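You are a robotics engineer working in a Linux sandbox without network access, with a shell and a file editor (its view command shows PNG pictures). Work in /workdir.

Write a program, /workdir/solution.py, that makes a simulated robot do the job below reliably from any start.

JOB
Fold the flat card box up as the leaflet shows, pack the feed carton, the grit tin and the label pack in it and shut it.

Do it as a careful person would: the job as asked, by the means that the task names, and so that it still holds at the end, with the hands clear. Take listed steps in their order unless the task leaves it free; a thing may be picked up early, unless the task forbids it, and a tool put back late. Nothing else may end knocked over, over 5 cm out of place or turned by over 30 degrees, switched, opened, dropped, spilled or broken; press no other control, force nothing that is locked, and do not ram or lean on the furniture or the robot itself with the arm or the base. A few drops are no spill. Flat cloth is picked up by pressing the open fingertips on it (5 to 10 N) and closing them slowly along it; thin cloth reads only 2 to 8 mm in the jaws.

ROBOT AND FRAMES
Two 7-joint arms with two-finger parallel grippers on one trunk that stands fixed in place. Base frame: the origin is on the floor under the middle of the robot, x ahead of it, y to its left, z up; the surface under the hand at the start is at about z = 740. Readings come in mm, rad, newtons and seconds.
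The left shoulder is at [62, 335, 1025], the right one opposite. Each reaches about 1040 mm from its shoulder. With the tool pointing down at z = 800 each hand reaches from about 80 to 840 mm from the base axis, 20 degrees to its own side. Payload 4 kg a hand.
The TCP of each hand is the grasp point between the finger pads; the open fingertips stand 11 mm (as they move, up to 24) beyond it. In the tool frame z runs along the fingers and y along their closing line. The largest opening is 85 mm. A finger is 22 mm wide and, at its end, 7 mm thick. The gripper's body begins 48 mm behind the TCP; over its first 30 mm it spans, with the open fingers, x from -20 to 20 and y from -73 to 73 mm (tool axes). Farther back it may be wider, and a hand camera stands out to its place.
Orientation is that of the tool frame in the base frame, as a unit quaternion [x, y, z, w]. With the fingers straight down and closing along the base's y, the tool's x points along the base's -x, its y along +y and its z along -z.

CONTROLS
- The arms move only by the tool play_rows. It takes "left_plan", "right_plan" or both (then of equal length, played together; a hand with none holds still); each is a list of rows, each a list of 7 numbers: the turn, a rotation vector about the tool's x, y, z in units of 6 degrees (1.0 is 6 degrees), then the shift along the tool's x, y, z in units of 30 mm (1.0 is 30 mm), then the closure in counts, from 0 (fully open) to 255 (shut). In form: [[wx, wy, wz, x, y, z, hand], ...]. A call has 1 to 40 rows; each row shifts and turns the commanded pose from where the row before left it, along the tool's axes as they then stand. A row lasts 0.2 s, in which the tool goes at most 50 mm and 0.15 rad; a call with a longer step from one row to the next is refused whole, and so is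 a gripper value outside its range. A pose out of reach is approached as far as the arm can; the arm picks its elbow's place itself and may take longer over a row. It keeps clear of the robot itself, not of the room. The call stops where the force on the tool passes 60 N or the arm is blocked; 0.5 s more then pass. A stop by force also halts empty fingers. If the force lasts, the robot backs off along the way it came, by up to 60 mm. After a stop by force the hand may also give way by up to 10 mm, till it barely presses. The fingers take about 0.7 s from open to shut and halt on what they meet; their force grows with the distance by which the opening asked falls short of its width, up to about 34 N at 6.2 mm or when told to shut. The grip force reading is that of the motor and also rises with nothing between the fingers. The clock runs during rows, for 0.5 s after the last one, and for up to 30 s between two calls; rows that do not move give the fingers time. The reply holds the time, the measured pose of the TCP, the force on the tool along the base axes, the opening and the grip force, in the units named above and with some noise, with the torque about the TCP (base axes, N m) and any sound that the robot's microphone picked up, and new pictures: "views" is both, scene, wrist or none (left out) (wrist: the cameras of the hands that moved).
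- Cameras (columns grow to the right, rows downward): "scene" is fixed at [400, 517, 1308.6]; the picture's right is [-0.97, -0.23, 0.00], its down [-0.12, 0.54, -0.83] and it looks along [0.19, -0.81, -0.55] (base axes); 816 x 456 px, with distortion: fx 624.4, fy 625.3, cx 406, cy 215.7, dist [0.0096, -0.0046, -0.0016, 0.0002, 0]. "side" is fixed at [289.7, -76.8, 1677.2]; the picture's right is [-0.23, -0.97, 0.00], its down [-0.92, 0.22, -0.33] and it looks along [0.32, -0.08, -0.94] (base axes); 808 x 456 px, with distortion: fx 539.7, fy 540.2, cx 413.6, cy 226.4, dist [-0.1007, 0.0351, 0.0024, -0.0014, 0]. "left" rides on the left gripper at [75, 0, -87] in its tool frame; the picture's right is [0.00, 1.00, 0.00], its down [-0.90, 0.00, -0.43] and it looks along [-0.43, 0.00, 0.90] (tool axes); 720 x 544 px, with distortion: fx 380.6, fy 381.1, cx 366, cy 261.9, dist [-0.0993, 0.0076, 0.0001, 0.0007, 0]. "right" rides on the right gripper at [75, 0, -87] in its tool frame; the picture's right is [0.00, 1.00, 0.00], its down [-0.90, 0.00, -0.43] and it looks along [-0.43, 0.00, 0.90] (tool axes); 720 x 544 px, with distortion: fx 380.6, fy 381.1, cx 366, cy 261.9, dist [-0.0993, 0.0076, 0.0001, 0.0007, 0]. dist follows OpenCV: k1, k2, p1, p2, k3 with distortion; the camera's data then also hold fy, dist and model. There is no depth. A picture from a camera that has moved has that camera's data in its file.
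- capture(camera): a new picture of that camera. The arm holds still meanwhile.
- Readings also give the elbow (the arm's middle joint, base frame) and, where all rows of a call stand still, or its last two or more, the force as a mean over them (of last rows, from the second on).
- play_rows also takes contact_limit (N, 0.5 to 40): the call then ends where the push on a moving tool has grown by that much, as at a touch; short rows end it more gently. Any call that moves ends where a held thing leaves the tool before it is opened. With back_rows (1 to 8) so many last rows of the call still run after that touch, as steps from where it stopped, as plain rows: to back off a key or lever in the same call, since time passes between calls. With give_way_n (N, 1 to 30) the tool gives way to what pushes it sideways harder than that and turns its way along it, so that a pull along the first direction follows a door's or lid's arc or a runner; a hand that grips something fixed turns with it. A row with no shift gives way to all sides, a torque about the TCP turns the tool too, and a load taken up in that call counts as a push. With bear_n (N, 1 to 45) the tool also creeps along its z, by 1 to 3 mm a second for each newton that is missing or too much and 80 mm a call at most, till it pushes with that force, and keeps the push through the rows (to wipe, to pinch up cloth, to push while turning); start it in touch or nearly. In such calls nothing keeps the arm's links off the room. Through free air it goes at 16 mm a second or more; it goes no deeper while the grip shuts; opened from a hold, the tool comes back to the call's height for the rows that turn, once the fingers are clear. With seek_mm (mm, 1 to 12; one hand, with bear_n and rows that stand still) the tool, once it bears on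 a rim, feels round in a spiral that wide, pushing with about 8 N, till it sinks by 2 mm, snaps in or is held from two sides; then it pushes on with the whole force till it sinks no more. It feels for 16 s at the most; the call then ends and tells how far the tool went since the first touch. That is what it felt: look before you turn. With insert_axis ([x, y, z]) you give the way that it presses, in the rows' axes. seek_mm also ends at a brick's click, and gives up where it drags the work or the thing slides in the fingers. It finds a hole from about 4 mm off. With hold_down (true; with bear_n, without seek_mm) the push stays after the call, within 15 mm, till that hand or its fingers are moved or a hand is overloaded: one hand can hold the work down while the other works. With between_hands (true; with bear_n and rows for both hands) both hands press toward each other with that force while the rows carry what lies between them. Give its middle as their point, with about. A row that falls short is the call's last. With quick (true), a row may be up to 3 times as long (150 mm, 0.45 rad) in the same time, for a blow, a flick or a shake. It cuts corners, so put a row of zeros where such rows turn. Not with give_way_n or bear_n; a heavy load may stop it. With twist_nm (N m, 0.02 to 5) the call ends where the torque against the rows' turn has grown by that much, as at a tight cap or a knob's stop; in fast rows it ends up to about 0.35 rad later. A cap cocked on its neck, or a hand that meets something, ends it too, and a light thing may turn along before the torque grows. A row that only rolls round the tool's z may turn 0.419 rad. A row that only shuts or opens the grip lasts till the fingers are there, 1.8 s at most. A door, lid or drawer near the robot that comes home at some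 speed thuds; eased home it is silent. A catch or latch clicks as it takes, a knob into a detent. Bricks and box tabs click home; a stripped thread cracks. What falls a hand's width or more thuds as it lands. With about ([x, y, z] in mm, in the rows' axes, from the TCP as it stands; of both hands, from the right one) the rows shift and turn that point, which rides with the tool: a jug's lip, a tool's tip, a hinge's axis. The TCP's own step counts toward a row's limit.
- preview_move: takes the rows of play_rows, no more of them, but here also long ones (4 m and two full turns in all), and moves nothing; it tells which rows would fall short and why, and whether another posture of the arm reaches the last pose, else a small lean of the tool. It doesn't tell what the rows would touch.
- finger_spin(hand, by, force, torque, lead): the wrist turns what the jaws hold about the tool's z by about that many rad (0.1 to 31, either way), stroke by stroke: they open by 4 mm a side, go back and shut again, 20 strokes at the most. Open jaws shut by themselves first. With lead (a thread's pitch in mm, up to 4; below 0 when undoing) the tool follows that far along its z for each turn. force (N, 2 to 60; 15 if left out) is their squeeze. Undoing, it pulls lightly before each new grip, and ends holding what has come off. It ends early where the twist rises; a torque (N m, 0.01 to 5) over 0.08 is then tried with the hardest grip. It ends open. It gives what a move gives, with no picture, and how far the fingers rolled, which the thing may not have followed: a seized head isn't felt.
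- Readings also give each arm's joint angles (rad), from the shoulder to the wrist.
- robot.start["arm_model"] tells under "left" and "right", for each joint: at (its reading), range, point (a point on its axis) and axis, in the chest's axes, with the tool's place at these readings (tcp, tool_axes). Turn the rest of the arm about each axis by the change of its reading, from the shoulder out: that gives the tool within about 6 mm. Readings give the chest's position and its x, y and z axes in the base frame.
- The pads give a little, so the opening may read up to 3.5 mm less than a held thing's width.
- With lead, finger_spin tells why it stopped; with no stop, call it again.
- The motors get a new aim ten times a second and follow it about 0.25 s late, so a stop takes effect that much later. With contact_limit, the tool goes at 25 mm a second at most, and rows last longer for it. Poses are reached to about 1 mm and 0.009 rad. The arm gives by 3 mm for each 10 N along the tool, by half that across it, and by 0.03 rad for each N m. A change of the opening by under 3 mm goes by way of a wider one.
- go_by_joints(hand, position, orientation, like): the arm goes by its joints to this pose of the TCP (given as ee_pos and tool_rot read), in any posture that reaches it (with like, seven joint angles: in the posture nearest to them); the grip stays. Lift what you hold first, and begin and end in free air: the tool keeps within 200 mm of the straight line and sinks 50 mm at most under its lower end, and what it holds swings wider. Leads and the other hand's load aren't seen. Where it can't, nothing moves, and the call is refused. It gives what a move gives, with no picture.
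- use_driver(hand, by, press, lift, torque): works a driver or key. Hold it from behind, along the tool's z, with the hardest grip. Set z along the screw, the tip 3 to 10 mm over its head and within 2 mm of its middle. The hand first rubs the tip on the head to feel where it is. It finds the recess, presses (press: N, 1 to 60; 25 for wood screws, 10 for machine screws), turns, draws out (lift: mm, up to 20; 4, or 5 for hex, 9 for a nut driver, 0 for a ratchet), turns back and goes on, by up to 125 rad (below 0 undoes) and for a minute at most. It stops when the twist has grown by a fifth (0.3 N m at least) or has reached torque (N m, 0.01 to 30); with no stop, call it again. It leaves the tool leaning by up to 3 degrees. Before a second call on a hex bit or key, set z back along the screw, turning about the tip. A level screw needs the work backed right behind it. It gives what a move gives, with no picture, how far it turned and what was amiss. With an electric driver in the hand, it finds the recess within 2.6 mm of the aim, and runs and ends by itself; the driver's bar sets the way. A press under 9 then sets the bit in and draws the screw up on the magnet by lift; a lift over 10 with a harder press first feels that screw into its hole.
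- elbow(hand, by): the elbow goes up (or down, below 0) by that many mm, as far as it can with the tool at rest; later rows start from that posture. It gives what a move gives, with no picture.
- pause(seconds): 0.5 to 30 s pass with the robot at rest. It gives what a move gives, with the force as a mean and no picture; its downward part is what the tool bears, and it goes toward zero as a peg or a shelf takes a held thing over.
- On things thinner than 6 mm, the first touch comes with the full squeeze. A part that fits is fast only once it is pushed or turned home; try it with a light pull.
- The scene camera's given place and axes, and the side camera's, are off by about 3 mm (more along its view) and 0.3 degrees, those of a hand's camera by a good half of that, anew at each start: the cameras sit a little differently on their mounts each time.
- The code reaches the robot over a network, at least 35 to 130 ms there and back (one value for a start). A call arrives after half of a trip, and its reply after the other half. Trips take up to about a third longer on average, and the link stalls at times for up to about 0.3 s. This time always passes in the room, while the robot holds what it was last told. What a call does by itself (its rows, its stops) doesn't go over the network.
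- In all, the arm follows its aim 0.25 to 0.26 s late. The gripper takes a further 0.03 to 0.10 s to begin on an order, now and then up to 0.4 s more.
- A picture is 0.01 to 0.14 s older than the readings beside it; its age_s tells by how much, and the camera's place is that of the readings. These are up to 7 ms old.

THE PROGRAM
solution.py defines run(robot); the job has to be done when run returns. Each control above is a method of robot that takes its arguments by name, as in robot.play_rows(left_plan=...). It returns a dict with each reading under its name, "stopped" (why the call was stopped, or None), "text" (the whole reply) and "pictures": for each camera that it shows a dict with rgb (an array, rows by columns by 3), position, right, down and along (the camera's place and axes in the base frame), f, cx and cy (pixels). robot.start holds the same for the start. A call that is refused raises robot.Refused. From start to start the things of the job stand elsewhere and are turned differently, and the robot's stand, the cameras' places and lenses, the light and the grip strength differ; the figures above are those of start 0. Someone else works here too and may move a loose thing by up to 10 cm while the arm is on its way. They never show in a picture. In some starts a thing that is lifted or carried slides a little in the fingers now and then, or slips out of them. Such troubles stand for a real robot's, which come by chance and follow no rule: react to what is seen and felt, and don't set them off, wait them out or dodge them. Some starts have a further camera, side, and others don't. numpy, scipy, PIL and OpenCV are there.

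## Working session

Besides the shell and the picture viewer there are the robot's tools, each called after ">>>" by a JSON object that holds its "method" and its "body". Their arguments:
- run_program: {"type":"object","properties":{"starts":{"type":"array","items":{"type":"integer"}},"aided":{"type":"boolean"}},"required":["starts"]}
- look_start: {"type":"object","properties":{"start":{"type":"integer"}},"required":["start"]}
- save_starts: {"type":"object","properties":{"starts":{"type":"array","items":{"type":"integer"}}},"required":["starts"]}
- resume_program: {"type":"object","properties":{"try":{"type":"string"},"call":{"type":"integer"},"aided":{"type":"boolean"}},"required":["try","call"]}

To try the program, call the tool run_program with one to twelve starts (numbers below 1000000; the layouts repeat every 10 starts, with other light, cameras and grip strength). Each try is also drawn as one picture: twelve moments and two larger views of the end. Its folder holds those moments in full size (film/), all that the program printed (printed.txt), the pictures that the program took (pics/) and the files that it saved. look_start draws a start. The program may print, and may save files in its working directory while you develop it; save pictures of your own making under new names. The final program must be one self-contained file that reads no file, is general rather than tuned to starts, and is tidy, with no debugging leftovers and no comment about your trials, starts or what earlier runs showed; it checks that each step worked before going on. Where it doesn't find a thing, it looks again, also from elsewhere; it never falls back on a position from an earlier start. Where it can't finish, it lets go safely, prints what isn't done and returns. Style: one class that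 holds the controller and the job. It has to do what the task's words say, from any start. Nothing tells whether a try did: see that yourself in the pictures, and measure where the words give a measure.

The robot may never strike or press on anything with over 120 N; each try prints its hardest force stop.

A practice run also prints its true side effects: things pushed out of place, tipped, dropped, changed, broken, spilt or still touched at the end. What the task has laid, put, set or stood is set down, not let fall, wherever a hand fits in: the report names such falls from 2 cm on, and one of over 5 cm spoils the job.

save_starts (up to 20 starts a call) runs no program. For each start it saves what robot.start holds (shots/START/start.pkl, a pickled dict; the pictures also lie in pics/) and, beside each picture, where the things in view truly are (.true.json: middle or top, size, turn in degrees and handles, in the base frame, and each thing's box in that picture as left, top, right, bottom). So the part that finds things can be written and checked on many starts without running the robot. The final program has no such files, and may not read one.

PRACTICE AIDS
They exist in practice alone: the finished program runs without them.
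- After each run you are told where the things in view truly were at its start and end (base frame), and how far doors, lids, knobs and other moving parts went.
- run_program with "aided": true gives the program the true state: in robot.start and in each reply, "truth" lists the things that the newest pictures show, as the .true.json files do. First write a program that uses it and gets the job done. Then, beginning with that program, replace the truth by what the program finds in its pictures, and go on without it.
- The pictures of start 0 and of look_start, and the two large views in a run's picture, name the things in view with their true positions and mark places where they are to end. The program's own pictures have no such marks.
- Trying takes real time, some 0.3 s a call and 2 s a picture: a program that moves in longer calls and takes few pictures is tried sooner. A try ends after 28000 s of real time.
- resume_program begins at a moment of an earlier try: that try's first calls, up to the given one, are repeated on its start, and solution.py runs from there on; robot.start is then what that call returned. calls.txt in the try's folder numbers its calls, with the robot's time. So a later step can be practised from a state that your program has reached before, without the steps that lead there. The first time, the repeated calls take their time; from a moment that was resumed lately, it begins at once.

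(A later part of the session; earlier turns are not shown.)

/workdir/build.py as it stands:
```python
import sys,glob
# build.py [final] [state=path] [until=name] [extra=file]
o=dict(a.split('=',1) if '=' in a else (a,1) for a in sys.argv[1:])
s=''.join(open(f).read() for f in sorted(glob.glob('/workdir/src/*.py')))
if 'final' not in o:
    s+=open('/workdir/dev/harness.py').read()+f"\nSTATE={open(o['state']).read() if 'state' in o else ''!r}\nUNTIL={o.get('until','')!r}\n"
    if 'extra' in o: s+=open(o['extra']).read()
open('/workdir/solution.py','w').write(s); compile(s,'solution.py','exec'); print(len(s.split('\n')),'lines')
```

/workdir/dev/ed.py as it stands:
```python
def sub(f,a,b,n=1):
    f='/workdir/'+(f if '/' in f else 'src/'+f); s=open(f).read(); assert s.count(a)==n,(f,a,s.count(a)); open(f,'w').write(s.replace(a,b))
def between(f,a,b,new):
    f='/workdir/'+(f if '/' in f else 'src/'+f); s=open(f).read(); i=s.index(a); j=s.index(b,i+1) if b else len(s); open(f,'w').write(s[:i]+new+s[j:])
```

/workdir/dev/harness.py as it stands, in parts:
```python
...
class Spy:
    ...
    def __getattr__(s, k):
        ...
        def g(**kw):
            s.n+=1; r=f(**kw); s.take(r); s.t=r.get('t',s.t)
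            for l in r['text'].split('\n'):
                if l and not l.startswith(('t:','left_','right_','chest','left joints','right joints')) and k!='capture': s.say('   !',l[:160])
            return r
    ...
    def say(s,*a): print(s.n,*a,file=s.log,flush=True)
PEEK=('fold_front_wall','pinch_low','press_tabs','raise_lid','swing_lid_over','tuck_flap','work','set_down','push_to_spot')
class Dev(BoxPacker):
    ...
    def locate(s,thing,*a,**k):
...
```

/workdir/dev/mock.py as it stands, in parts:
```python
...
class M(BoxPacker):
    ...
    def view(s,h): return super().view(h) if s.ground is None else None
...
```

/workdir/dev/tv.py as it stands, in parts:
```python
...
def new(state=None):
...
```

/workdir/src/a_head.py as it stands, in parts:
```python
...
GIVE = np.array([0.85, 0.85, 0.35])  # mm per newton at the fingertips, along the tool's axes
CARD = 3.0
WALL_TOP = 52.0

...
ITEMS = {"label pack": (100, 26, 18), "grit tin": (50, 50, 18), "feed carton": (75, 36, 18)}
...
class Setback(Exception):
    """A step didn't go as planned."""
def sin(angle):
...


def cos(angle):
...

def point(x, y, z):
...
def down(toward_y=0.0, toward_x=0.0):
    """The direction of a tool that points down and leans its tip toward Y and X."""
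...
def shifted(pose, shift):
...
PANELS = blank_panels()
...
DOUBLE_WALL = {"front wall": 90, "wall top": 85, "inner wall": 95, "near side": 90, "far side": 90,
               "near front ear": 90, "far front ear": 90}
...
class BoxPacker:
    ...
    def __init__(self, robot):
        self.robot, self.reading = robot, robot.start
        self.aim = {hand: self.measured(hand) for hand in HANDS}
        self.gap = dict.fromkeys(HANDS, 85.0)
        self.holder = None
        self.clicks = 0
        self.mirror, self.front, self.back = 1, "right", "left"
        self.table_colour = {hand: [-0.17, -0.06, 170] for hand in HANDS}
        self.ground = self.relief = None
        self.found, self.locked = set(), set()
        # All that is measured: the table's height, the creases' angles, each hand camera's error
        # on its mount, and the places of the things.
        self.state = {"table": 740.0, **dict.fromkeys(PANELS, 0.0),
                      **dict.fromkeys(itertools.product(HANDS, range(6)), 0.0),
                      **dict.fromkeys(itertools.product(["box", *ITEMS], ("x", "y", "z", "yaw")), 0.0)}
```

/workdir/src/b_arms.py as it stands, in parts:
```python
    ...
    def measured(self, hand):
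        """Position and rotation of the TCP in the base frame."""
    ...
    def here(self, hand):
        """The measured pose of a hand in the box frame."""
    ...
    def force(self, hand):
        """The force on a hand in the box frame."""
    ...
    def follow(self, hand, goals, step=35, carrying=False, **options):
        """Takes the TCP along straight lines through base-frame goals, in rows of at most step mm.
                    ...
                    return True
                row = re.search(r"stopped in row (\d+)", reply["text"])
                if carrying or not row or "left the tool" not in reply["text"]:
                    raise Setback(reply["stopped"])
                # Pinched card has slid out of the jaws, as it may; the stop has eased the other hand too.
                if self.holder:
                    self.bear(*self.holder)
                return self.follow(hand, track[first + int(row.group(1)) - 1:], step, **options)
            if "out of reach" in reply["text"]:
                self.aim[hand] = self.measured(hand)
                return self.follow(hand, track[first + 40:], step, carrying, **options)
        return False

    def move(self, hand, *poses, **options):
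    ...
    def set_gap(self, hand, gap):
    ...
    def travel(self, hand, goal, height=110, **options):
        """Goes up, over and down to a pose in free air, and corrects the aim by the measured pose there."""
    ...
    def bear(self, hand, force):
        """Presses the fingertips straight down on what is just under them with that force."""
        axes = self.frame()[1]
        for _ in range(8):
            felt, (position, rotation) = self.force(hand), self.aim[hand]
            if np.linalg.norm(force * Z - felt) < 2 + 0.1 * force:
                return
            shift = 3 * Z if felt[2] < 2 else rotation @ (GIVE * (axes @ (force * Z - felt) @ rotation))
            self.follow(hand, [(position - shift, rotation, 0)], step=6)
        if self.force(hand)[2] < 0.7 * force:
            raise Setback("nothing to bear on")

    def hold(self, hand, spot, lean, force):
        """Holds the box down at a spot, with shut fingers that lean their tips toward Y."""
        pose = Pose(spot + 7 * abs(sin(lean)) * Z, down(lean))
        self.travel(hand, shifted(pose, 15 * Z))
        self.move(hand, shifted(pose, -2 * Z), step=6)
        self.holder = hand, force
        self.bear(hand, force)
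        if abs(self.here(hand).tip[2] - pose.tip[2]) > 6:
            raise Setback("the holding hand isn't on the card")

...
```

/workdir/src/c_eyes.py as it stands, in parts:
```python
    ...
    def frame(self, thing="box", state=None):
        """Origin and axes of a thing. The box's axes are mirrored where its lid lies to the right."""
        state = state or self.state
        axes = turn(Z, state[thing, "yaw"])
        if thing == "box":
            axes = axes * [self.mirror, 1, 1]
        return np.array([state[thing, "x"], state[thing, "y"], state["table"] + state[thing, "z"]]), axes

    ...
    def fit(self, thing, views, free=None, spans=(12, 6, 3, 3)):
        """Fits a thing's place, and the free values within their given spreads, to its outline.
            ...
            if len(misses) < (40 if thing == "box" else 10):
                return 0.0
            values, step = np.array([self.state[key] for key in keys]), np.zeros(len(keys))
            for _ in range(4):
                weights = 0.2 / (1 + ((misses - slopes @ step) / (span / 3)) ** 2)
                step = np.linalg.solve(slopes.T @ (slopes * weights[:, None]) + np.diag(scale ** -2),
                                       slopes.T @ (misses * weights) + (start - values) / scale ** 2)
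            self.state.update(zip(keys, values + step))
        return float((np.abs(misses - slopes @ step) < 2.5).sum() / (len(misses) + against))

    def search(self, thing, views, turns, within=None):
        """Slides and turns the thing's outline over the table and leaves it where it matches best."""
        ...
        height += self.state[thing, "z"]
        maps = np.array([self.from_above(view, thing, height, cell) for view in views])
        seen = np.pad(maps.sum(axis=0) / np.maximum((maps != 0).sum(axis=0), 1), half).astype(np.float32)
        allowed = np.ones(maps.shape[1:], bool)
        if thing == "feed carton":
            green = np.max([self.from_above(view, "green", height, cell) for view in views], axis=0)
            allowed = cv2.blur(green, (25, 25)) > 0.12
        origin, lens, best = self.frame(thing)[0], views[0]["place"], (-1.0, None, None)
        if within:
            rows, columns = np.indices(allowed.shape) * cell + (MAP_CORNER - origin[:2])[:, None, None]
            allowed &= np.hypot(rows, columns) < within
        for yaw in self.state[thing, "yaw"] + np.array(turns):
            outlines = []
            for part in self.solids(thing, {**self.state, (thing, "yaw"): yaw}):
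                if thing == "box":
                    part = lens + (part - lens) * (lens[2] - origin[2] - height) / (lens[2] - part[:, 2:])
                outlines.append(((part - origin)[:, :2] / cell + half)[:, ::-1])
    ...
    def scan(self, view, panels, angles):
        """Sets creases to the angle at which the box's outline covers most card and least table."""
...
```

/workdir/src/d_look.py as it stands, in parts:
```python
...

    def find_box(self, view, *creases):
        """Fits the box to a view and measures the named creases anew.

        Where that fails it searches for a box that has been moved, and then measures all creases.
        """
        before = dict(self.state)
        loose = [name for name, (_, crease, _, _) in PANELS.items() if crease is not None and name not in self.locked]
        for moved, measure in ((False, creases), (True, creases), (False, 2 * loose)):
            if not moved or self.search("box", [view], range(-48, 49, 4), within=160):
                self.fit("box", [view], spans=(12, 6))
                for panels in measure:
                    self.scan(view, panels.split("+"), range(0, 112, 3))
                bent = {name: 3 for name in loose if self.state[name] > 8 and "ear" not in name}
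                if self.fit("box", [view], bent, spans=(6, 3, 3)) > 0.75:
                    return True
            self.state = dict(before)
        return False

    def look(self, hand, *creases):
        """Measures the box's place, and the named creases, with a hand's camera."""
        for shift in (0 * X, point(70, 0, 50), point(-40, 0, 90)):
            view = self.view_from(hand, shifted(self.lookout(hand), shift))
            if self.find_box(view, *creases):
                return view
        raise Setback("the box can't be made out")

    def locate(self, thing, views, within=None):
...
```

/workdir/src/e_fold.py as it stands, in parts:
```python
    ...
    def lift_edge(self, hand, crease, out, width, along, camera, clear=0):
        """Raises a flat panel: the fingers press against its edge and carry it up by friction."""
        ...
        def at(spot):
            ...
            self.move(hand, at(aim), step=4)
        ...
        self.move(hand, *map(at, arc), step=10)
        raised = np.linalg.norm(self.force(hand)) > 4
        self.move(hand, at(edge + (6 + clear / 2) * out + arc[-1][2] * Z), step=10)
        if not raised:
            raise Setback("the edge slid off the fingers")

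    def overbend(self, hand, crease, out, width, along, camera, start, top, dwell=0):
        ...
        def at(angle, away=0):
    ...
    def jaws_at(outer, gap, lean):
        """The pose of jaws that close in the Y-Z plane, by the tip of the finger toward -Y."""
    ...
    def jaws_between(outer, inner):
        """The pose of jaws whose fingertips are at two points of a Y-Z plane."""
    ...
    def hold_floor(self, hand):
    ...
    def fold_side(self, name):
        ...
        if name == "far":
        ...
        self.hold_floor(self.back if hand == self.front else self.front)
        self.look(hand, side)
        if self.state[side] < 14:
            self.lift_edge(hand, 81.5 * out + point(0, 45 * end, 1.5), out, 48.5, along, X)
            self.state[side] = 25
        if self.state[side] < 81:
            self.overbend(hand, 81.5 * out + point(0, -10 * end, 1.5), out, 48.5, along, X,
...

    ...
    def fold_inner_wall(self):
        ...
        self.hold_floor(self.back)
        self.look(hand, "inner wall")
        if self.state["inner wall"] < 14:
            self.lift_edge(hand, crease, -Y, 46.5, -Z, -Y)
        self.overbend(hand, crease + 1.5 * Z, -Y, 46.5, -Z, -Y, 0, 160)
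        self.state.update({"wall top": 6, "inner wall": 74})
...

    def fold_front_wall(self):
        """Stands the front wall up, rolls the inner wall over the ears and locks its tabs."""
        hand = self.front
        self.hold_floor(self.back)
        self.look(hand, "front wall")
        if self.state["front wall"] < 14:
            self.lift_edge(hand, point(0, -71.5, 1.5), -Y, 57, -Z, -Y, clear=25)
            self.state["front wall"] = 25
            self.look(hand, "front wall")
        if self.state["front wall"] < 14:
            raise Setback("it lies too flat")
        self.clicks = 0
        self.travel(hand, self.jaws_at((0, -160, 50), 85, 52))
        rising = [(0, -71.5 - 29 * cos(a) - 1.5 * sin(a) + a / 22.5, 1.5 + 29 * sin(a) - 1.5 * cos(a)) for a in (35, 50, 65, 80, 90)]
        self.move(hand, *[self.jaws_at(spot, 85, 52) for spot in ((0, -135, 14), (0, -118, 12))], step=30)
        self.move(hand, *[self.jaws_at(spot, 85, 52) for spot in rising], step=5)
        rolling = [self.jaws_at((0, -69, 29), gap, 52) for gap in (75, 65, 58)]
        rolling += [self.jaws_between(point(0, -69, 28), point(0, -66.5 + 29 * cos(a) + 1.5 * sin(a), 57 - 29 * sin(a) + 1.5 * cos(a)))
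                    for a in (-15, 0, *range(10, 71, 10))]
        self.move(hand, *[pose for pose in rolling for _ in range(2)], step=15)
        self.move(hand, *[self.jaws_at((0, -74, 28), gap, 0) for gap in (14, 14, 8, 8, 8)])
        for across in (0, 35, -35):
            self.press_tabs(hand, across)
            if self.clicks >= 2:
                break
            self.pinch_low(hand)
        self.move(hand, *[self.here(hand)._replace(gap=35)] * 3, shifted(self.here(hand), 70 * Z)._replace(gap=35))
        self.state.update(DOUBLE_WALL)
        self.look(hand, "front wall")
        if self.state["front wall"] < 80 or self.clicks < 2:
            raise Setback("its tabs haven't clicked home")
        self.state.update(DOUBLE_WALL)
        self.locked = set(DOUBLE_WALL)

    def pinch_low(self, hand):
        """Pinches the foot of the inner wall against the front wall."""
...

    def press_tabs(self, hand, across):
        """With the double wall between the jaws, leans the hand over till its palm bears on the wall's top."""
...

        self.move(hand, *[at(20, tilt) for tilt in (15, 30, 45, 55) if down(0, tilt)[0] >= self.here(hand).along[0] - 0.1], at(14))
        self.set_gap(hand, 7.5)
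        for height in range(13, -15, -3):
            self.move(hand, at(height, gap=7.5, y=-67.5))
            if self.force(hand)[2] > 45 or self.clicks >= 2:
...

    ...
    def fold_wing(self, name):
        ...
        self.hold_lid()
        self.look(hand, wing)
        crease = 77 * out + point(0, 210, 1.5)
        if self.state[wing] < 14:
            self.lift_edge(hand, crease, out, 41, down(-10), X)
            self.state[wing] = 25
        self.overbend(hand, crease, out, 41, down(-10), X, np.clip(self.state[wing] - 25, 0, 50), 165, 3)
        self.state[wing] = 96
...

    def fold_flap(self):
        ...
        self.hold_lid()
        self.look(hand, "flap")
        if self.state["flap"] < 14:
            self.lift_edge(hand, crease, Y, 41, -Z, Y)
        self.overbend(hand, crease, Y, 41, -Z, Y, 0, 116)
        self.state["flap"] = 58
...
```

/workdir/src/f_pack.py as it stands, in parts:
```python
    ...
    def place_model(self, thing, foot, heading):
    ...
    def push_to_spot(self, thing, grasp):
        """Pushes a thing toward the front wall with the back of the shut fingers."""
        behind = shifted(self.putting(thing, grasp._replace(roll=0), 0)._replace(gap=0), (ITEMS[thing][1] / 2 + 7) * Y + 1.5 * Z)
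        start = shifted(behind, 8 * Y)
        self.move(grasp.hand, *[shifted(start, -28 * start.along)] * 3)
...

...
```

```bash
cd /workdir; for s in 4; do echo "== $s"; awk '/===== locking/{p=1} /===== folding the near back/{p=0} p' runs/052_start$s/log.txt | grep -v "stops so far" | cut -c1-130 | sed 's/ d\[[^]]*\]//; s/fl\[.*//; s/oF.*//' | awk '/truth/{printf " %s %s %s\n",$3,$4,$5; next} /^[0-9]+   [a-z]/{if(prev)printf "\n"; printf "%s",$0; prev=0; next} {print}' | head -120; done
```

```text
== 4
96 ===== locking the front wall 247s
97 look r ('front wall',) True q1.00 [538.6 -82.7  -1.3]  err -0.4 0.3 yaw -0.3 wt=6/3 iw=73/75 ns=87/86 nfe=81/83 fs=84/84 ffe=81
98   travel r tip[  -1.1 -169.2   22. ] F[-0.4 -0.   0.5] g0.1 99   lift_edge r tip[  -0.7 -144.7    0.4] F[ 0.8 -0.8  0.9] g0.1 100   lift_edge r tip[  -0.7 -144.6    0.4] F[-1.6 -0.8  4.5] g0.1 101   lift_edge r tip[  -0.4 -139.7    0.2] F[  0.4 -12.2   4.9] g0.1 102   lift_edge r tip[  -0.5 -139.6    0.2] F[ -0.2 -14.9   5.5] g0.1 103   lift_edge r tip[  -0.3 -111.7   42.8] F[-0.6 -4.   1.7] g0.1 104   lift_edge r tip[  -1.  -158.4   43.4] F[ 0.  -0.1  0.7] g0.1 105   travel r tip[ -69.3 -170.3  195.1] F[-0.4 -0.2 -0.3] g0.1 106 look r ('front wall',) True q1.00 [538.5 -82.3  -1.4]  err -0.5 -0.4 yaw -0.4 fw=25/26 wt=6/3 iw=73/76 ns=87/84 nfe=81/83 fs=8
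107   travel r tip[  -0.6 -135.1   82.3] F[-0.7 -1.1 -0.1] g84.3 108   fold_front_wall r tip[  0.9 -92.1  45.9] F[-0.6  0.1 -1.3] g84.3  f=25.7 w=2.6 i=75.8
110   fold_front_wall r tip[  1.1 -45.2  63.6] F[-0.  -3.8 -2.4] g85.1  f=90.1 w=2.6 i=75.5
112    ! stopped in row 19 (right hand): the held thing left the tool; the commanded pose is now the measured one
113   bear l tip[ 3.  46.7  6.5] F[-3.3 -6.2 37. ] g0.0114   bear l tip[ 3.  46.8  6.4] F[-2.2 -0.9 35.9] g0.0115   fold_front_wall r tip[  0.8 -61.7  32.7] F[-1.  -1.4  6.2] g20.6  f=89.8 w=24.6 i=121.2
116   fold_front_wall r tip[  0.8 -61.7  32.7] F[-1.  -1.4  6.2] g20.6  f=89.8 w=24.9 i=121.3
118   fold_front_wall r tip[  0.9 -65.3  31.7] F[-0.2  5.1  4.9] g13.3  f=90.4 w=41.6 i=124.3
120   press_tabs r tip[  5.5 -64.6  27.5] F[-1.6  2.8  6.8] g14.9  f=90.5 w=45.5 i=123.3
122   press_tabs r tip[  5.7 -67.2  24.9] F[-0.3 -1.7  1.8] g9.6  f=90.6 w=56.3 i=122.2
124   press_tabs r tip[  5.7 -67.5  24.7] F[-1.5  1.1  5.5] g9.1  f=90.5 w=58.4 i=120.9
126   press_tabs r tip[  5.7 -67.5  24.6] F[-2.6 -0.7 10. ] g9.1  f=90.5 w=58.6 i=120.7
128   press_tabs r tip[  5.8 -67.5  24.6] F[-3.3  0.1 16.2] g9.1  f=90.5 w=58.8 i=120.6
130   press_tabs r tip[  5.9 -67.4  24.5] F[-6.8 -0.1 23.4] g9.1  f=90.5 w=59.2 i=120.2
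132   press_tabs r tip[  6.  -67.4  24.4] F[-6.9 -1.3 28.6] g9.1  f=90.5 w=59.6 i=119.8
134   press_tabs r tip[  6.1 -67.4  24.3] F[-7.7 -0.7 35.5] g9.1  f=90.5 w=60.0 i=119.4
136   press_tabs r tip[  6.2 -67.4  24.3] F[-8.3 -1.1 40.8] g9.1  f=90.5 w=60.5 i=119.0
138   press_tabs r tip[  6.1 -67.6  24.1] F[-9.9 -2.7 48.2] g9.7  f=90.5 w=61.1 i=118.5
140   press_tabs r tip[  6.  -67.3  25.3] F[-0.3  0.1  2.2] g20.1  f=90.0 w=51.8 i=118.0
142   press_tabs r tip[  6.2 -68.   29.6] F[-0.2  2.2 -1.1] g20.5  f=89.8 w=52.1 i=117.2
144   pinch_low r tip[ -0.3 -57.2  10.5] F[0.4 1.3 0.7] g33.7  f=87.2 w=43.7 i=103.4
146   pinch_low r tip[ -0.2 -67.7  13.2] F[ 1.5 10.1  0.2] g9.3  f=90.6 w=57.9 i=121.4
148   pinch_low r tip[  0.2 -65.6  21.1] F[-0.8  2.6 -0.6] g14.4  f=89.9 w=50.9 i=118.6
150   press_tabs r tip[ 39.3 -66.   29.3] F[-5.6  3.6 14.6] g14.0  f=89.7 w=58.1 i=113.0
152   press_tabs r tip[ 39.3 -67.7  29. ] F[-5.3  1.9 14.7] g9.4  f=90.5 w=59.5 i=119.7
154   press_tabs r tip[ 39.3 -67.7  29. ] F[-4.8  2.2 15.9] g9.4  f=90.5 w=59.9 i=119.5
156   press_tabs r tip[ 39.4 -67.7  28.9] F[-7.   0.1 20.4] g9.4  f=90.5 w=60.3 i=119.2
158   press_tabs r tip[ 39.4 -67.7  28.7] F[-8.1 -0.3 26.7] g9.4  f=90.5 w=60.5 i=118.9
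160   press_tabs r tip[ 39.4 -67.7  28.3] F[-6.8  1.3 30.8] g9.4  f=90.5 w=60.7 i=118.8
162   press_tabs r tip[ 39.3 -67.7  27.8] F[-7.3 -0.6 34.8] g9.4  f=90.5 w=60.9 i=118.6
164   press_tabs r tip[ 39.  -67.7  26.4] F[-7.5  1.  40.2] g9.7  f=90.4 w=61.4 i=118.1
166   press_tabs r tip[ 39.1 -67.4  25.1] F[-10.   -0.7  44.6] g9.7  f=90.4 w=62.1 i=117.5
168   press_tabs r tip[ 38.9 -67.6  24.1] F[-9.4  0.9 49.6] g9.7  f=90.4 w=62.7 i=116.9
170   press_tabs r tip[ 38.4 -65.4  21.8] F[-8.7  1.4 40.1] g20.2  f=90.4 w=63.6 i=105.0
172   press_tabs r tip[ 39.7 -67.7  32.8] F[-2.6  1.6  2. ] g20.2  f=89.6 w=54.6 i=113.5
174   pinch_low r tip[ -1.2 -57.   11.7] F[1.1 0.4 0.8] g33.9  f=87.5 w=44.0 i=103.2
176   pinch_low r tip[ -1.  -67.7  13.3] F[ 0.1 10.  -1.9] g8.9  f=90.6 w=57.7 i=121.6
178   pinch_low r tip[ -0.5 -66.4  21.4] F[-1.2  2.7 -1.1] g14.6  f=90.1 w=52.1 i=119.1
180   press_tabs r tip[-27.9 -65.5  31.9] F[-0.9  1.9 19.5] g14.6  f=90.0 w=48.4 i=120.0
182   press_tabs r tip[-28.  -67.2  31.9] F[-0.1  1.7 17.9] g10.1  f=90.6 w=55.4 i=121.6
184   press_tabs r tip[-27.9 -67.3  31.8] F[-1.8  2.  21.6] g10.1  f=90.5 w=56.6 i=121.0
186   press_tabs r tip[-27.9 -67.4  31.8] F[-1.8  2.2 29.9] g10.1  f=90.5 w=57.1 i=120.7
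188   press_tabs r tip[-27.8 -67.4  31.9] F[-3.   0.7 35.9] g9.7  f=90.5 w=57.4 i=120.5
190   press_tabs r tip[-27.8 -67.5  31.8] F[-1.9  1.4 40.9] g9.8  f=90.5 w=57.6 i=120.3
192   press_tabs r tip[-27.8 -67.5  31.8] F[-3.3  1.1 49.4] g9.8  f=90.5 w=57.8 i=120.2
194   press_tabs r tip[-27.9 -67.8  32.3] F[0.4 1.8 1.9] g19.4  f=89.7 w=51.7 i=115.9
196   press_tabs r tip[-27.9 -67.6  32. ] F[3.5 3.1 2.3] g19.4  f=89.7 w=50.7 i=116.1
198   pinch_low r tip[ -1.  -57.1  11.4] F[0.9 0.8 1.7] g34.1  f=87.4 w=44.2 i=102.7
200   pinch_low r tip[ -1.6 -68.   12.4] F[ 2.5 11.5  0.5] g9.3  f=90.6 w=57.9 i=121.5
202   pinch_low r tip[ -0.7 -66.8  20.8] F[-0.1  2.6 -0.8] g14.3  f=90.2 w=52.1 i=119.9
204   fold_front_wall r tip[ -3.1 -68.9  91.5] F[-0.4 -0.6 -0.2] g35.1  f=52.1 w=34.4 i=76.4
206   travel r tip[ -69.7 -170.6  195.4] F[ 0.2 -0.3  0.4] g0.0 207 look r ('front wall',) True q0.92 [538.7 -83.3  -1.6]  err -2.2 -1.4 yaw -0.6 fw=53/52 wt=84/34 iw=95/76 ns=90/86 nfe=90/84 fs
207 RETREAT <run_path>.Setback: its tabs haven't clicked home
208   let_go l tip[ 3.9 46.3 25.8] F[0.4 0.1 0.6] g0.0209   retreat r tip[ -79.5 -178.8  221.2] F[-0.2  0.2 -0.2] g0.0210   travel r tip[ -69.4 -170.   193.8] F[0.4 0.3 0.8] g0.0211   retreat l tip[ 2.1 66.3 45.8] F[-0.5 -0.1  0.5] g0.0212   travel l tip[-68.2 249.6 195. ] F[-0.2 -0.8 -1.1] g0.0213 look l () True q0.95 [539.9 -82.5  -1.4]  err -1.1 -0.5 yaw -0.4 fw=52/52 wt=37/34 iw=72/76 ns=87/86 nfe=90/84 fs=83/84 ffe=90
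214   travel l tip[ 0.  44.1 21.5] F[-0.4 -0.  -0.1] g0.0215   hold l tip[ 0.4 44.9  6.1] F[-0.2 -0.8  2. ] g0.0216   bear l tip[-0.  45.2  6.1] F[-4.6 -4.3 36.6] g0.0217   bear l tip[ 0.  45.2  6. ] F[-0.6 -1.6 36.4] g0.0218 look r ('front wall',) True q1.00 [540.2 -82.6  -1.3]  err -0.8 -0.6 yaw -0.3 fw=53/52 wt=37/34 iw=71/76 ns=87/86 nfe=90/84 fs
219   travel r tip[  -0.1 -135.7   83.7] F[ 0.4 -0.3  0.4] g84.9 220   fold_front_wall r tip[  0.4 -91.3  46.2] F[ 0.  -0.5 -0.4] g84.9  f=52.0 w=34.4 i=76.3
222   fold_front_wall r tip[  0.1 -44.7  63.1] F[-0.2 -3.  -2.4] g85.2  f=90.6 w=34.2 i=75.2
224   fold_front_wall r tip[  0.2 -62.6  33.7] F[-1.5 -3.1  9.1] g20.2  f=89.0 w=37.6 i=109.2
226   fold_front_wall r tip[  0.  -66.4  32.1] F[0.7 1.1 5.3] g10.8  f=90.5 w=51.3 i=121.9
228   press_tabs r tip[  5.8 -66.1  24. ] F[0.1 2.5 1.4] g14.1  f=90.4 w=52.5 i=120.8
230   press_tabs r tip[  5.5 -67.4  23.2] F[2.  0.7 0. ] g8.9  f=90.5 w=58.4 i=120.9
232   press_tabs r tip[  5.5 -67.4  23.2] F[-1.3  1.4  2.3] g8.9  f=90.5 w=59.1 i=120.3
234   press_tabs r tip[  5.5 -67.4  23.2] F[-2.7 -0.6  7.6] g8.9  f=90.5 w=59.5 i=119.9
236   press_tabs r tip[  5.6 -67.4  23.2] F[-3.9 -1.6 16. ] g8.9  f=90.5 w=59.9 i=119.5
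238   press_tabs r tip[  5.6 -67.4  23.1] F[-5.7 -1.9 20.1] g8.9  f=90.5 w=60.3 i=119.2
240   press_tabs r tip[  5.7 -67.4  22.9] F[-6.2 -1.8 27.2] g8.9  f=90.5 w=60.7 i=118.8
242   press_tabs r tip[  5.8 -67.2  22.6] F[-5.8 -1.9 31.5] g9.7  f=90.4 w=62.3 i=117.3
244   press_tabs r tip[  6.  -67.6  21.7] F[-9.5 -2.6 35.2] g9.7  f=89.9 w=72.3 i=107.9
246    ! heard: click, click
246   press_tabs r tip[  6.1 -67.3  20.6] F[-7.6 -1.8 41.2] g9.7  f=89.6 w=80.6 i=99.8
248   press_tabs r tip[  5.  -67.4  20.5] F[-0.8 -0.4  2.7] g19.7  f=89.5 w=79.2 i=99.9
250   press_tabs r tip[  4.6 -67.9  30.6] F[-0.7 -0.7  0.5] g19.7  f=89.5 w=79.2 i=99.8
252   fold_front_wall r tip[  3.4 -68.7  99.5] F[ 0.7  0.4 -0.3] g34.6  f=89.5 w=79.2 i=99.9
254   travel r tip[ -67.8 -171.5  196.5] F[-0.4 -1.   0.3] g0.0 255 look r ('front wall',) True q1.00 [540.5 -81.7  -1.2]  err -0.5 0.3 yaw -0.2 fw=92/90 wt=85/79 iw=95/100 ns=90/89 nfe=90/90 fs
255 end [540.5 -81.7  -1.2]  err -0.5 0.3 yaw -0.2 fw=90/90 wt=85/79 iw=95/100 ns=90/89 nfe=90/90 fs=90/89 ffe=90/90
```

```bash
cd /workdir; grep -h "out of reach" runs/05*/log.txt runs/04*/log.txt 2>/dev/null | cut -c1-200 | sort | uniq | head -20; grep -n -B3 -A8 "out of reach" runs/052_start2/log.txt | grep -v "stops so far" | cut -c1-170 | head -50; grep -rh "out of reach" runs/*/printed.txt | cut -c1-400 | sort | uniq -c | sort -rn | head -12
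```

```text
144    ! left hand out of reach, approached as far as the arm can: row 1 (row 1: the arm can't take that pose from this posture; short by 0.0 mm and 0.052 rad)
17    ! left hand out of reach, approached as far as the arm can: row 6 (row 6: the arm would meet the other arm; short by 17.0 mm and 0.0 rad)
18    ! left hand out of reach, approached as far as the arm can: row 1 (row 1: the arm would meet the other arm; short by 17.0 mm and 0.0 rad)
19    ! left hand out of reach, approached as far as the arm can: row 1 (row 1: the arm would meet the other arm; short by 18.0 mm and 0.0 rad)
157-141         truth  f=90.4 w=68.9 i=109.2 fl[ 0.4 -0.5  1.1] y0 t0
158-142   press_tabs l tip[  6.5 -68.4  19.6] d[ 0.5 -0.7 25. ] F[-9.2 -9.2 48. ] g10.5 oF[ 0.   1.6 35.8]
159-143         truth  f=90.3 w=69.0 i=109.1 fl[ 0.4 -0.5  1.1] y0 t0
160:144    ! left hand out of reach, approached as far as the arm can: row 1 (row 1: the arm can't take that pose from this posture; short by 0.0 mm and 0.052 rad)
161-144   press_tabs l tip[  5.5 -67.4  20.6] d[-0.1  0.3 26.4] F[0.7 2.6 1.8] g20.3 oF[-1.   1.2 36.5]
162-145         truth  f=89.6 w=54.0 i=114.2 fl[ 0.4 -0.5  1.1] y0 t0
163-146   press_tabs l tip[  6.6 -64.7  19.5] d[  0.5   3.6 -11.2] F[-5.5 -0.6 30.1] g20.3 oF[ 0.   1.6 35.9]
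164-147         truth  f=90.1 w=74.9 i=93.7 fl[ 0.4 -0.5  1.1] y0 t0
165-148   pinch_low l tip[ -0.3 -55.3   0.3] d[ -0.3   1.4 -11.7] F[-5.8 -5.2 21.1] g39.1 oF[ 0.   0.9 35.6]
166-149         truth  f=89.0 w=46.4 i=98.2 fl[ 0.4 -0.5  1.1] y0 t0
167-150   pinch_low l tip[  0.  -62.8   2.4] d[ -0.1  10.  -13. ] F[-2.7  6.5 18.7] g21.7 oF[-0.6  0.2 36.3]
168-151         truth  f=89.5 w=50.2 i=113.7 fl[ 0.4 -0.5  1.1] y0 t0
      1 right hand out of reach, approached as far as the arm can: row 3 (row 3: joint 1 at its end (1 is at the shoulder); short by 36.0 mm and 0.0 rad)
      1 right hand out of reach, approached as far as the arm can: row 2 (row 2: joint 1 at its end (1 is at the shoulder); short by 20.0 mm and 0.035 rad)
      1    ! right hand out of reach, approached as far as the arm can: row 3 (row 3: joint 4 at its end (1 is at the shoulder); short by 16.0 mm and 0.07 rad)
      1    ! left hand out of reach, approached as far as the arm can: row 6 (row 6: joint 6 at its end (1 is at the shoulder); short by 7.0 mm and 0.017 rad)
```

```bash
cd /workdir; grep -l "out of reach" runs/*/log.txt runs/*/printed.txt; f=$(grep -l "meet the other arm" runs/*/log.txt | head -1); grep -B4 -A10 "meet the other" $f | cut -c1-170 | head -40; for f in $(grep -l "out of reach" runs/*/printed.txt); do echo $f; grep -B3 -A4 "out of reach" $f | cut -c1-220 | head -14; done
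```

```text
runs/051_start1/log.txt
runs/052_start2/log.txt
runs/002_start0/printed.txt
runs/028_start1/printed.txt
runs/044_start1/printed.txt
13   run l tip[597.8 149.6  45.8] d[-2.2 -0.4 -0.6] F[0.  0.  0.1] g0.0
14   run l tip[498.7 151.1  45.6] d[-1.3  1.1 -0.8] F[ 0.6  0.3 -0.4] g0.0
15   run l tip[498.9 151.3  45.2] d[-1.1  1.3 -1.2] F[-0.6 -0.4 -0.4] g0.0
16   run l tip[498.9 151.3  45.1] d[-1.1  1.3 -1.3] F[-0.1 -1.  -0.3] g0.0
17    ! left hand out of reach, approached as far as the arm can: row 6 (row 6: the arm would meet the other arm; short by 17.0 mm and 0.0 rad)
17   run l tip[501.  -33.   45.8] d[ 1.  17.  -0.6] F[0.5 0.2 0.3] g0.0
18    ! left hand out of reach, approached as far as the arm can: row 1 (row 1: the arm would meet the other arm; short by 17.0 mm and 0.0 rad)
18   run l tip[501.2 -32.5  46. ] d[ 1.2 17.5 -0.4] F[-0.3  0.8  0.3] g0.0
19    ! left hand out of reach, approached as far as the arm can: row 1 (row 1: the arm would meet the other arm; short by 18.0 mm and 0.0 rad)
19   run l tip[501.2 -32.5  46. ] d[ 1.2 17.5 -0.4] F[ 0.3  0.  -0.2] g0.0
20   run l tip[498.4 148.9  46.3] d[-1.6 -1.  -0.1] F[-0.9  0.  -0.1] g0.0
21   run l tip[498.7 149.1  45.9] d[-1.3 -0.9 -0.5] F[-0.4  0.  -0.2] g0.0
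22   run l tip[498.7 149.   45.9] d[-1.3 -1.  -0.5] F[ 0.  -0.2  0.6] g0.0
23   run l tip[499.8 149.6  36.2] d[-0.2 -0.4 -0.2] F[-0.1 -0.5  0.1] g0.0
24   run l tip[499.8 149.5  36.6] d[-0.2 -0.5  0.2] F[ 0.4  0.  -0.2] g0.0
25   run l tip[499.8 149.5  36.6] d[-0.2 -0.5  0.2] F[ 0.6 -0.2 -0.3] g0.0
26   run l tip[500.7 148.9  47.2] d[ 0.7 -1.1  0.8] F[ 0.5  0.3 -0.1] g0.0
27   run l tip[500.6 149.   46.7] d[ 0.6 -1.   0.3] F[-0.2  0.6  0.9] g0.0
28   run l tip[500.6 149.   46.7] d[ 0.6 -1.   0.3] F[-0.2  0.3  0.4] g0.0
runs/002_start0/printed.txt
right_gripper_force: 0.1
right_joint angles: [3.06, -1.114, 1.576, 1.042, 1.478, 1.58, 2.168]
right_elbow: [436.9, -351.3, 1216.7]
right hand out of reach, approached as far as the arm can: row 2 (row 2: joint 1 at its end (1 is at the shoulder); short by 20.0 mm and 0.035 rad)
right joints allow a turn about the tool's z of: [5.236, -0.873]
chest position: [0.1, -0.1, 1024.7]
chest axes: [[1.0, 0.0, 0.0], [0.0, 1.0, 0.0], [0.0, 0.0, 1.0]]
t: 6.5
--
right_gripper_force: 0.1
right_joint angles: [3.061, -1.443, 1.6, 0.883, 1.115, 1.925, 2.267]
right_elbow: [475.7, -351.8, 1083.2]
right hand out of reach, approached as far as the arm can: row 3 (row 3: joint 1 at its end (1 is at the shoulder); short by 36.0 mm and 0.0 rad)
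right joints allow a turn about the tool's z of: [5.236, -0.698]
runs/028_start1/printed.txt
1  l:[-0.1 44.2  6.1] F[-1.3  2.4 33.8] r:[69.6 -9.2 32.2] F[ 1.6 -1.6  2.5] [0, 0, 1] 9.0  ls=70.3 rs=129.2
   ! right hand out of reach, approached as far as the arm can: row 3 (row 3: joint 4 at its end (1 is at the shoulder); short by 16.0 mm and 0.07 rad)
3 w90 r:[ 75.7 -59.   22.1] F[ 0.5 -0.4  0.2] [0, 0, 1] 9.0  rfe=91.1 rs=78.9
5 w170 g8.8 r:[ 81.9 -44.3  25.5] F[ 0.2  2.  -0.5] [0, -1, 1] 9.0  rfe=172.0 rs=85.8
6 back r:[ 78.1 -63.1  20. ] F[ 1.1  0.1 -0.2] [0, -1, 1] 9.0  rfe=96.4 rs=77.0
7 rest r:[100.1 -66.8  70.7] F[-1.1  0.3 -0.5] [0, -1, 1] 9.0  rs=68.5
runs/044_start1/printed.txt
32 grip 2.6 l:[  1.1 264.7  17.1] F[ 0.7 -0.6  0.6] [0, 0, 2] 8.0  lff=54.9
33 bw30 l:[  1.5 236.2 109.7] F[-1.  -0.8 -2. ] [1, 1, 3] 8.0 1 bw=19.8 l=10.6 lff=46.2
34 bw60 l:[  0.7 161.8 177.7] F[ 0.6  1.6 -0.2] [1, 1, 2] 8.0  bw=50.8 lff=38.3
   ! left hand out of reach, approached as far as the arm can: row 6 (row 6: joint 6 at its end (1 is at the shoulder); short by 7.0 mm and 0.017 rad)
35 bw88 l:[  1.6  79.2 199.3] F[3.2 1.5 1.8] [1, 1, 1] 8.0  bw=78.2 l=9.0 lff=32.7
37 back l:[  0.9 183.5 161.2] F[0.7 3.5 4.9] [1, 0, 1] 8.0  bw=47.6 l=4.0 lff=49.6
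38 open l:[  0.8 183.7 160.8] F[0.3 0.3 0. ] [1, 0, 2] 8.0  bw=44.3 l=1.3
39 off l:[ -1.7 171.  228.3] F[ 0.9 -0.9 -0.2] [1, 0, 1] 8.0  bw=36.7 l=0.2
```

```bash
cd /workdir; grep -E "^(136|138|140|142|144|168|170|172|192|194|196|246|248|250|252) +(press|pinch|fold|!)" runs/052_start4/log.txt | cut -c1-150; echo; grep -E "^(14[0-9]|15[0-9]) +(press|pinch|fold|!)" runs/052_start2/log.txt | grep -v "stops so"| cut -c1-150
```

```text
136   press_tabs r tip[  6.2 -67.4  24.3] d[-0.5  0.1 19.7] F[-8.3 -1.1 40.8] g9.1 oF[ 0.2 -2.3 34.3]
138   press_tabs r tip[  6.1 -67.6  24.1] d[-0.6 -0.1 22.5] F[-9.9 -2.7 48.2] g9.7 oF[-0.7 -2.1 34.7]
140   press_tabs r tip[  6.  -67.3  25.3] d[-0.6  0.1 23.7] F[-0.3  0.1  2.2] g20.1 oF[-0.2 -1.4 36.5]
142   press_tabs r tip[  6.2 -68.   29.6] d[-0.1  0.2 -1.4] F[-0.2  2.2 -1.1] g20.5 oF[-1.1 -1.1 36.6]
144   pinch_low r tip[ -0.3 -57.2  10.5] d[-0.3 -0.2 -1.5] F[0.4 1.3 0.7] g33.7 oF[-1.2 -0.9 35.7]
168   press_tabs r tip[ 38.9 -67.6  24.1] d[-1.7 -0.1 24.1] F[-9.4  0.9 49.6] g9.7 oF[ 0.6 -2.1 34.1]
170   press_tabs r tip[ 38.4 -65.4  21.8] d[-1.8  1.7 22. ] F[-8.7  1.4 40.1] g20.2 oF[ 1.2 -3.1 34.7]
172   press_tabs r tip[ 39.7 -67.7  32.8] d[-1.6  0.4  1.9] F[-2.6  1.6  2. ] g20.2 oF[ 0. -2. 35.]
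192   press_tabs r tip[-27.8 -67.5  31.8] d[ 0.9  0.1 21.8] F[-3.3  1.1 49.4] g9.8 oF[ 0.6 -2.9 34.2]
194   press_tabs r tip[-27.9 -67.8  32.3] d[ 1.1 -0.3 22.5] F[0.4 1.8 1.9] g19.4 oF[-1.1 -2.1 35.1]
196   press_tabs r tip[-27.9 -67.6  32. ] d[0.9 0.7 1.1] F[3.5 3.1 2.3] g19.4 oF[-0.6 -1.5 35.1]
246    ! heard: click, click
246   press_tabs r tip[  6.1 -67.3  20.6] d[-0.3  0.3 19.4] F[-7.6 -1.8 41.2] g9.7 oF[-1.2 -2.2 35.4]
248   press_tabs r tip[  5.  -67.4  20.5] d[-1.1  0.1 19.5] F[-0.8 -0.4  2.7] g19.7 oF[-1.  -2.5 35.9]
250   press_tabs r tip[  4.6 -67.9  30.6] d[-1.7  0.5 -0.4] F[-0.7 -0.7  0.5] g19.7 oF[-1.  -1.3 37.6]
252   fold_front_wall r tip[  3.4 -68.7  99.5] d[-1.2 -0.8 -1.1] F[ 0.7  0.4 -0.3] g34.6 oF[-1.1 -1.  36.2]

140   press_tabs l tip[  6.7 -68.3  20. ] d[ 0.6 -0.6 22.3] F[-8.2 -9.3 44.3] g10.5 oF[ 0.2  1.5 35. ]
142   press_tabs l tip[  6.5 -68.4  19.6] d[ 0.5 -0.7 25. ] F[-9.2 -9.2 48. ] g10.5 oF[ 0.   1.6 35.8]
144    ! left hand out of reach, approached as far as the arm can: row 1 (row 1: the arm can't take that pose from this posture; short by 0.0 mm and 0
144   press_tabs l tip[  5.5 -67.4  20.6] d[-0.1  0.3 26.4] F[0.7 2.6 1.8] g20.3 oF[-1.   1.2 36.5]
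146   press_tabs l tip[  6.6 -64.7  19.5] d[  0.5   3.6 -11.2] F[-5.5 -0.6 30.1] g20.3 oF[ 0.   1.6 35.9]
148   pinch_low l tip[ -0.3 -55.3   0.3] d[ -0.3   1.4 -11.7] F[-5.8 -5.2 21.1] g39.1 oF[ 0.   0.9 35.6]
150   pinch_low l tip[  0.  -62.8   2.4] d[ -0.1  10.  -13. ] F[-2.7  6.5 18.7] g21.7 oF[-0.6  0.2 36.3]
152   pinch_low l tip[  0.1 -63.7   2.3] d[  0.    3.  -19.7] F[-3.2 -0.  11.3] g19.6 oF[-0.4  1.2 36.5]
154   press_tabs l tip[ 45.  -64.5  18.6] d[ 4.5  2.3 -3.3] F[ 0.3 -3.3 39.2] g14.9 oF[ 7.   2.7 33.5]
156   press_tabs l tip[ 44.6 -64.5  18.4] d[ 4.1  2.  -3.6] F[-2.2 -6.  38.6] g11.4 oF[ 7.4  2.1 32.9]
158   press_tabs l tip[ 43.8 -63.9  17.9] d[ 3.3  2.8 -3.1] F[-3.2 -2.  36.6] g11.4 oF[ 5.5  2.5 36.1]
```

```bash
cd /workdir; cp -r src /tmp/src_052; cat > /tmp/e.py <<'E'
exec(open('dev/ed.py').read())
# D: strain cap
sub('a_head.py','CARD = 3.0\n','MOST_STRAIN = 33.0  # an arm that gives by much more counts as blocked\nCARD = 3.0\n')
between('b_arms.py','        axes = self.frame()[1]\n        for _ in range(8):','    def hold(self','''        axes = self.frame()[1]
        for _ in range(8):
            felt, (aim, rotation), position = self.force(hand), self.aim[hand], self.measured(hand)[0]
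            shift = 3 * Z if felt[2] < 2 else rotation @ (GIVE * (axes @ (force * Z - felt) @ rotation))
            strain = aim - shift - position
            goal = position + strain * min(1, MOST_STRAIN / np.linalg.norm(strain))
            if np.linalg.norm(force * Z - felt) < 2 + 0.1 * force or np.linalg.norm(goal - aim) < 1:
                break
            self.follow(hand, [(goal, rotation, 0)], step=6)
        if self.force(hand)[2] < 0.6 * force:
            raise Setback("nothing to bear on")

''')
# E: out of reach
sub('b_arms.py','''            if "out of reach" in reply["text"]:
''','''            if any(float(short) > 3 for short in re.findall(r"short by ([\\d.]+) mm", reply["text"])):
''')
sub('e_fold.py','''        for across in (0, 35, -35):
            self.press_tabs(hand, across)
''','''        for across, pinch in ((0, 9.2), (0, 7.5), (35, 9.2), (-35, 8.5)):
            self.press_tabs(hand, across, pinch)
''')
sub('e_fold.py','def press_tabs(self, hand, across):','def press_tabs(self, hand, across, pinch):')
sub('e_fold.py','self.set_gap(hand, 7.5)','self.set_gap(hand, pinch)')
sub('e_fold.py','at(height, gap=7.5, y=-67.5)','at(height, gap=pinch, y=-67.5)')
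# B: lift_edge check by sight
sub('e_fold.py','''        raised = np.linalg.norm(self.force(hand)) > 4
''','')
sub('e_fold.py','''        if not raised:
            raise Setback("the edge slid off the fingers")
''','''
    def raise_panel(self, hand, panel, *how, **options):
        """Sees to it that a panel stands high enough for the fingers to get behind it."""
        self.look(hand, panel)
        if self.state[panel] < 14:
            self.lift_edge(hand, *how, **options)
            self.state[panel] = 25
            self.look(hand, panel)
        if self.state[panel] < 14:
            raise Setback("it lies too flat")
''')
sub('e_fold.py','''        self.look(hand, side)
        if self.state[side] < 14:
            self.lift_edge(hand, 81.5 * out + point(0, 45 * end, 1.5), out, 48.5, along, X)
            self.state[side] = 25
''','''        self.raise_panel(hand, side, 81.5 * out + point(0, 45 * end, 1.5), out, 48.5, along, X)
''')
sub('e_fold.py','''        self.look(hand, "inner wall")
        if self.state["inner wall"] < 14:
            self.lift_edge(hand, crease, -Y, 46.5, -Z, -Y)
''','''        self.raise_panel(hand, "inner wall", crease, -Y, 46.5, -Z, -Y)
''')
between('e_fold.py','''        self.look(hand, "front wall")
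        if self.state["front wall"] < 14:
            self.lift_edge''','        self.clicks = 0','''        self.raise_panel(hand, "front wall", point(0, -71.5, 1.5), -Y, 57, -Z, -Y, clear=25)
''')
sub('e_fold.py','''        self.look(hand, wing)
        crease = 77 * out + point(0, 210, 1.5)
        if self.state[wing] < 14:
            self.lift_edge(hand, crease, out, 41, down(-10), X)
            self.state[wing] = 25
''','''        crease = 77 * out + point(0, 210, 1.5)
        self.raise_panel(hand, wing, crease, out, 41, down(-10), X)
''')
sub('e_fold.py','''        self.look(hand, "flap")
        if self.state["flap"] < 14:
            self.lift_edge(hand, crease, Y, 41, -Z, Y)
''','''        self.raise_panel(hand, "flap", crease, Y, 41, -Z, Y)
''')
sub('e_fold.py','''        self.state.update(DOUBLE_WALL)
        self.look(hand, "front wall")
        if self.state["front wall"] < 80 or self.clicks < 2:
            raise Setback("its tabs haven't clicked home")
''','''        self.state.update(DOUBLE_WALL if self.clicks >= 2 else {"front wall": 52, "wall top": 35, "inner wall": 76})
        self.look(hand, "front wall")
        if self.state["front wall"] < 80:
            self.state.update(before)
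            raise Setback("its tabs haven't clicked home")
''')
sub('e_fold.py','''        self.clicks = 0
        self.travel''','''        self.clicks, before = 0, {name: self.state[name] for name in DOUBLE_WALL if "wall" not in name}
        self.travel''')
# C: find_box
between('d_look.py','    def find_box(self','    def look(self','''    def find_box(self, view, *creases):
        """Fits the box to a view, and measures the named creases anew.

        Where the fit is poor, it allows for a box that has been moved, and for the creases worked last.
        """
        self.worked = [panels for panels in creases or self.worked if panels not in self.locked]
        before, best = dict(self.state), (0.75, None)
        for plan in ("scan fit scan" if creases else "fit", "scan fit scan", "fit scan", "search fit scan"):
            for action in plan.split():
                if action == "search":
                    self.search("box", [view], range(-48, 49, 4), within=160)
                elif action == "fit":
                    self.fit("box", [view], spans=(12, 6))
                else:
                    for panels in self.worked:
                        self.scan(view, panels.split("+"), range(0, 112, 3))
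            bent = {name: 3 for name in PANELS if self.state[name] > 8 and "ear" not in name and name not in self.locked}
            quality = self.fit("box", [view], bent, spans=(6, 3, 3))
            best = (quality, self.state) if quality > best[0] + 0.02 else best
            self.state = dict(before)
            if quality > 0.93:
                break
        self.state = best[1] or before
        return best[1] is not None

''')
sub('a_head.py','self.found, self.locked = set(), set()','self.found, self.locked, self.worked = set(), set(), []')
# search with perspective for single views
sub('c_eyes.py','''                if thing == "box":
                    part = lens''','''                if len(views) == 1:
                    part = lens''')
# A: push
sub('f_pack.py','(ITEMS[thing][1] / 2 + 7) * Y + 1.5 * Z)','(ITEMS[thing][1] / 2 + 13) * Y + 1.5 * Z)')
sub('f_pack.py','start = shifted(behind, 8 * Y)','start = shifted(behind, 5 * Y)')
E
python3 /tmp/e.py; grep -n "look(hand, \"front wall\")" -A4 src/e_fold.py; python3 build.py
```

```text
191:        self.look(hand, "front wall")
192-        if self.state["front wall"] < 80:
193-            self.state.update(before)
194-            raise Setback("its tabs haven't clicked home")
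195-        self.state.update(DOUBLE_WALL)
1340 lines
```

```bash
cd /workdir; cat > /tmp/e.py <<'E'
exec(open('dev/ed.py').read())
sub('c_eyes.py','if len(views) == 1:','if within:')
between('e_fold.py','    def fold_front_wall(self):','    def pinch_low','''    def fold_front_wall(self):
        """Stands the front wall up, rolls the inner wall over the ears and locks its tabs."""
        hand = self.front
        self.hold_floor(self.back)
        self.raise_panel(hand, "front wall", point(0, -71.5, 1.5), -Y, 57, -Z, -Y, clear=25)
        if self.state["front wall"] < 80 or self.clicks < 2:
            self.clicks = 0
            self.roll_over(hand)
            for across, pinch in ((0, 9.2), (0, 7.5), (35, 9.2), (-35, 8.5)):
                self.press_tabs(hand, across, pinch)
                if self.clicks >= 2:
                    break
                self.pinch_low(hand)
            self.move(hand, *[self.here(hand)._replace(gap=35)] * 3, shifted(self.here(hand), 70 * Z)._replace(gap=35))
        self.state.update(DOUBLE_WALL if self.clicks >= 2 else {"front wall": 52, "wall top": 35, "inner wall": 76})
        self.look(hand, "front wall")
        if self.state["front wall"] < 80 or self.clicks < 2:
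            raise Setback("its tabs haven't clicked home")
        self.state.update(DOUBLE_WALL)
        self.locked = set(DOUBLE_WALL)

    def roll_over(self, hand):
        """One finger stands the front wall up; the other then draws the inner wall down against it."""
        self.travel(hand, self.jaws_at((0, -160, 50), 85, 52))
        rising = [(0, -71.5 - 29 * cos(a) - 1.5 * sin(a) + a / 22.5, 1.5 + 29 * sin(a) - 1.5 * cos(a)) for a in (35, 50, 65, 80, 90)]
        self.move(hand, *[self.jaws_at(spot, 85, 52) for spot in ((0, -135, 14), (0, -118, 12))], step=30)
        self.move(hand, *[self.jaws_at(spot, 85, 52) for spot in rising], step=5)
        rolling = [self.jaws_at((0, -69, 29), gap, 52) for gap in (75, 65, 58)]
        rolling += [self.jaws_between(point(0, -69, 28), point(0, -66.5 + 29 * cos(a) + 1.5 * sin(a), 57 - 29 * sin(a) + 1.5 * cos(a)))
                    for a in (-15, 0, *range(10, 71, 10))]
        self.move(hand, *[pose for pose in rolling for _ in range(2)], step=15)
        self.move(hand, *[self.jaws_at((0, -74, 28), gap, 0) for gap in (14, 14, 8, 8, 8)])

''')
sub('dev/harness.py',"PEEK=('fold_front_wall',","PEEK=(")
sub('dev/harness.py',"if l and not l.startswith(('t:',","if l and not l.startswith(('stops so far','t:',")
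E
python3 /tmp/e.py; python3 build.py; cat > /tmp/a.py <<'E'
exec(open('dev/tv.py').read())
for run,st in (('052_start1','0198'),('052_start2','0263')):
    fs=sorted(glob.glob(f'runs/{run}/pics/*.png')); i=max(k for k,f in enumerate(fs) if 'side' in f or 'scene' in f)
    b=new(f'runs/{run}/state_{st}.txt')
    v=view(b,fs[i+1])
    t0=time.time(); print(b.find_box(v),time.time()-t0)
    t0=time.time(); print(b.find_box(v,'flap'),time.time()-t0,b.state['flap'])
    t='label pack'
    o,a=b.frame(); b.place_model(t,o+3*Z,a[:,0])
    print(b.locate(t,[v],85), (b.frame(t)[0]-o)@a, b.state[t,'yaw'], b.fit(t,[v],spans=(3,)))
E
python3 /tmp/a.py; timeout 500 python3 dev/mock.py 1 2>&1 | tail -8
```

```text
1344 lines
True 0.09947848320007324
True 0.33669400215148926 56.518835482977956
True [ 17.4 -42.6   3. ] -1.2998119801778414 0.6875
True 0.10499262809753418
True 0.3543989658355713 59.10378223098823
True [ 18.2 -39.    3. ] -0.936165893300114 0.6170212765957447
layout 1
   folding the far side {'right': [403.0, 730.0]}
      place wings [520. -42.   0.] 0.1
      label pack Grasp(hand='right', spin=180, pitch=15, roll=0) [205.8  17.5   4.3]
      grit tin Grasp(hand='left', spin=0, pitch=0, roll=0) [190.3 259.9   1.5]
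      feed carton Grasp(hand='left', spin=0, pitch=0, roll=-8) [246.  152.9   5. ]
The box is folded, packed and shut.
   calls 192 t 523
```

```bash
cd /workdir; cat > /tmp/e.py <<'E'
exec(open('dev/ed.py').read())
sub('c_eyes.py','return float((np.abs(misses - slopes @ step) < 2.5).sum() / (len(misses) + against))','return float((np.abs(misses - slopes @ step) < (2.5 if thing == "box" else 3.5)).sum() / (len(misses) + against))')
E
python3 /tmp/e.py; python3 build.py; python3 /tmp/a.py
```

```text
1344 lines
True 0.09908795356750488
True 0.3423573970794678 56.518835482977956
True [ 17.4 -42.6   3. ] -1.2998119801778414 0.8958333333333334
True 0.0977027416229248
True 0.34993767738342285 59.10378223098823
True [ 18.2 -39.    3. ] -0.936165893300114 0.6382978723404256
```

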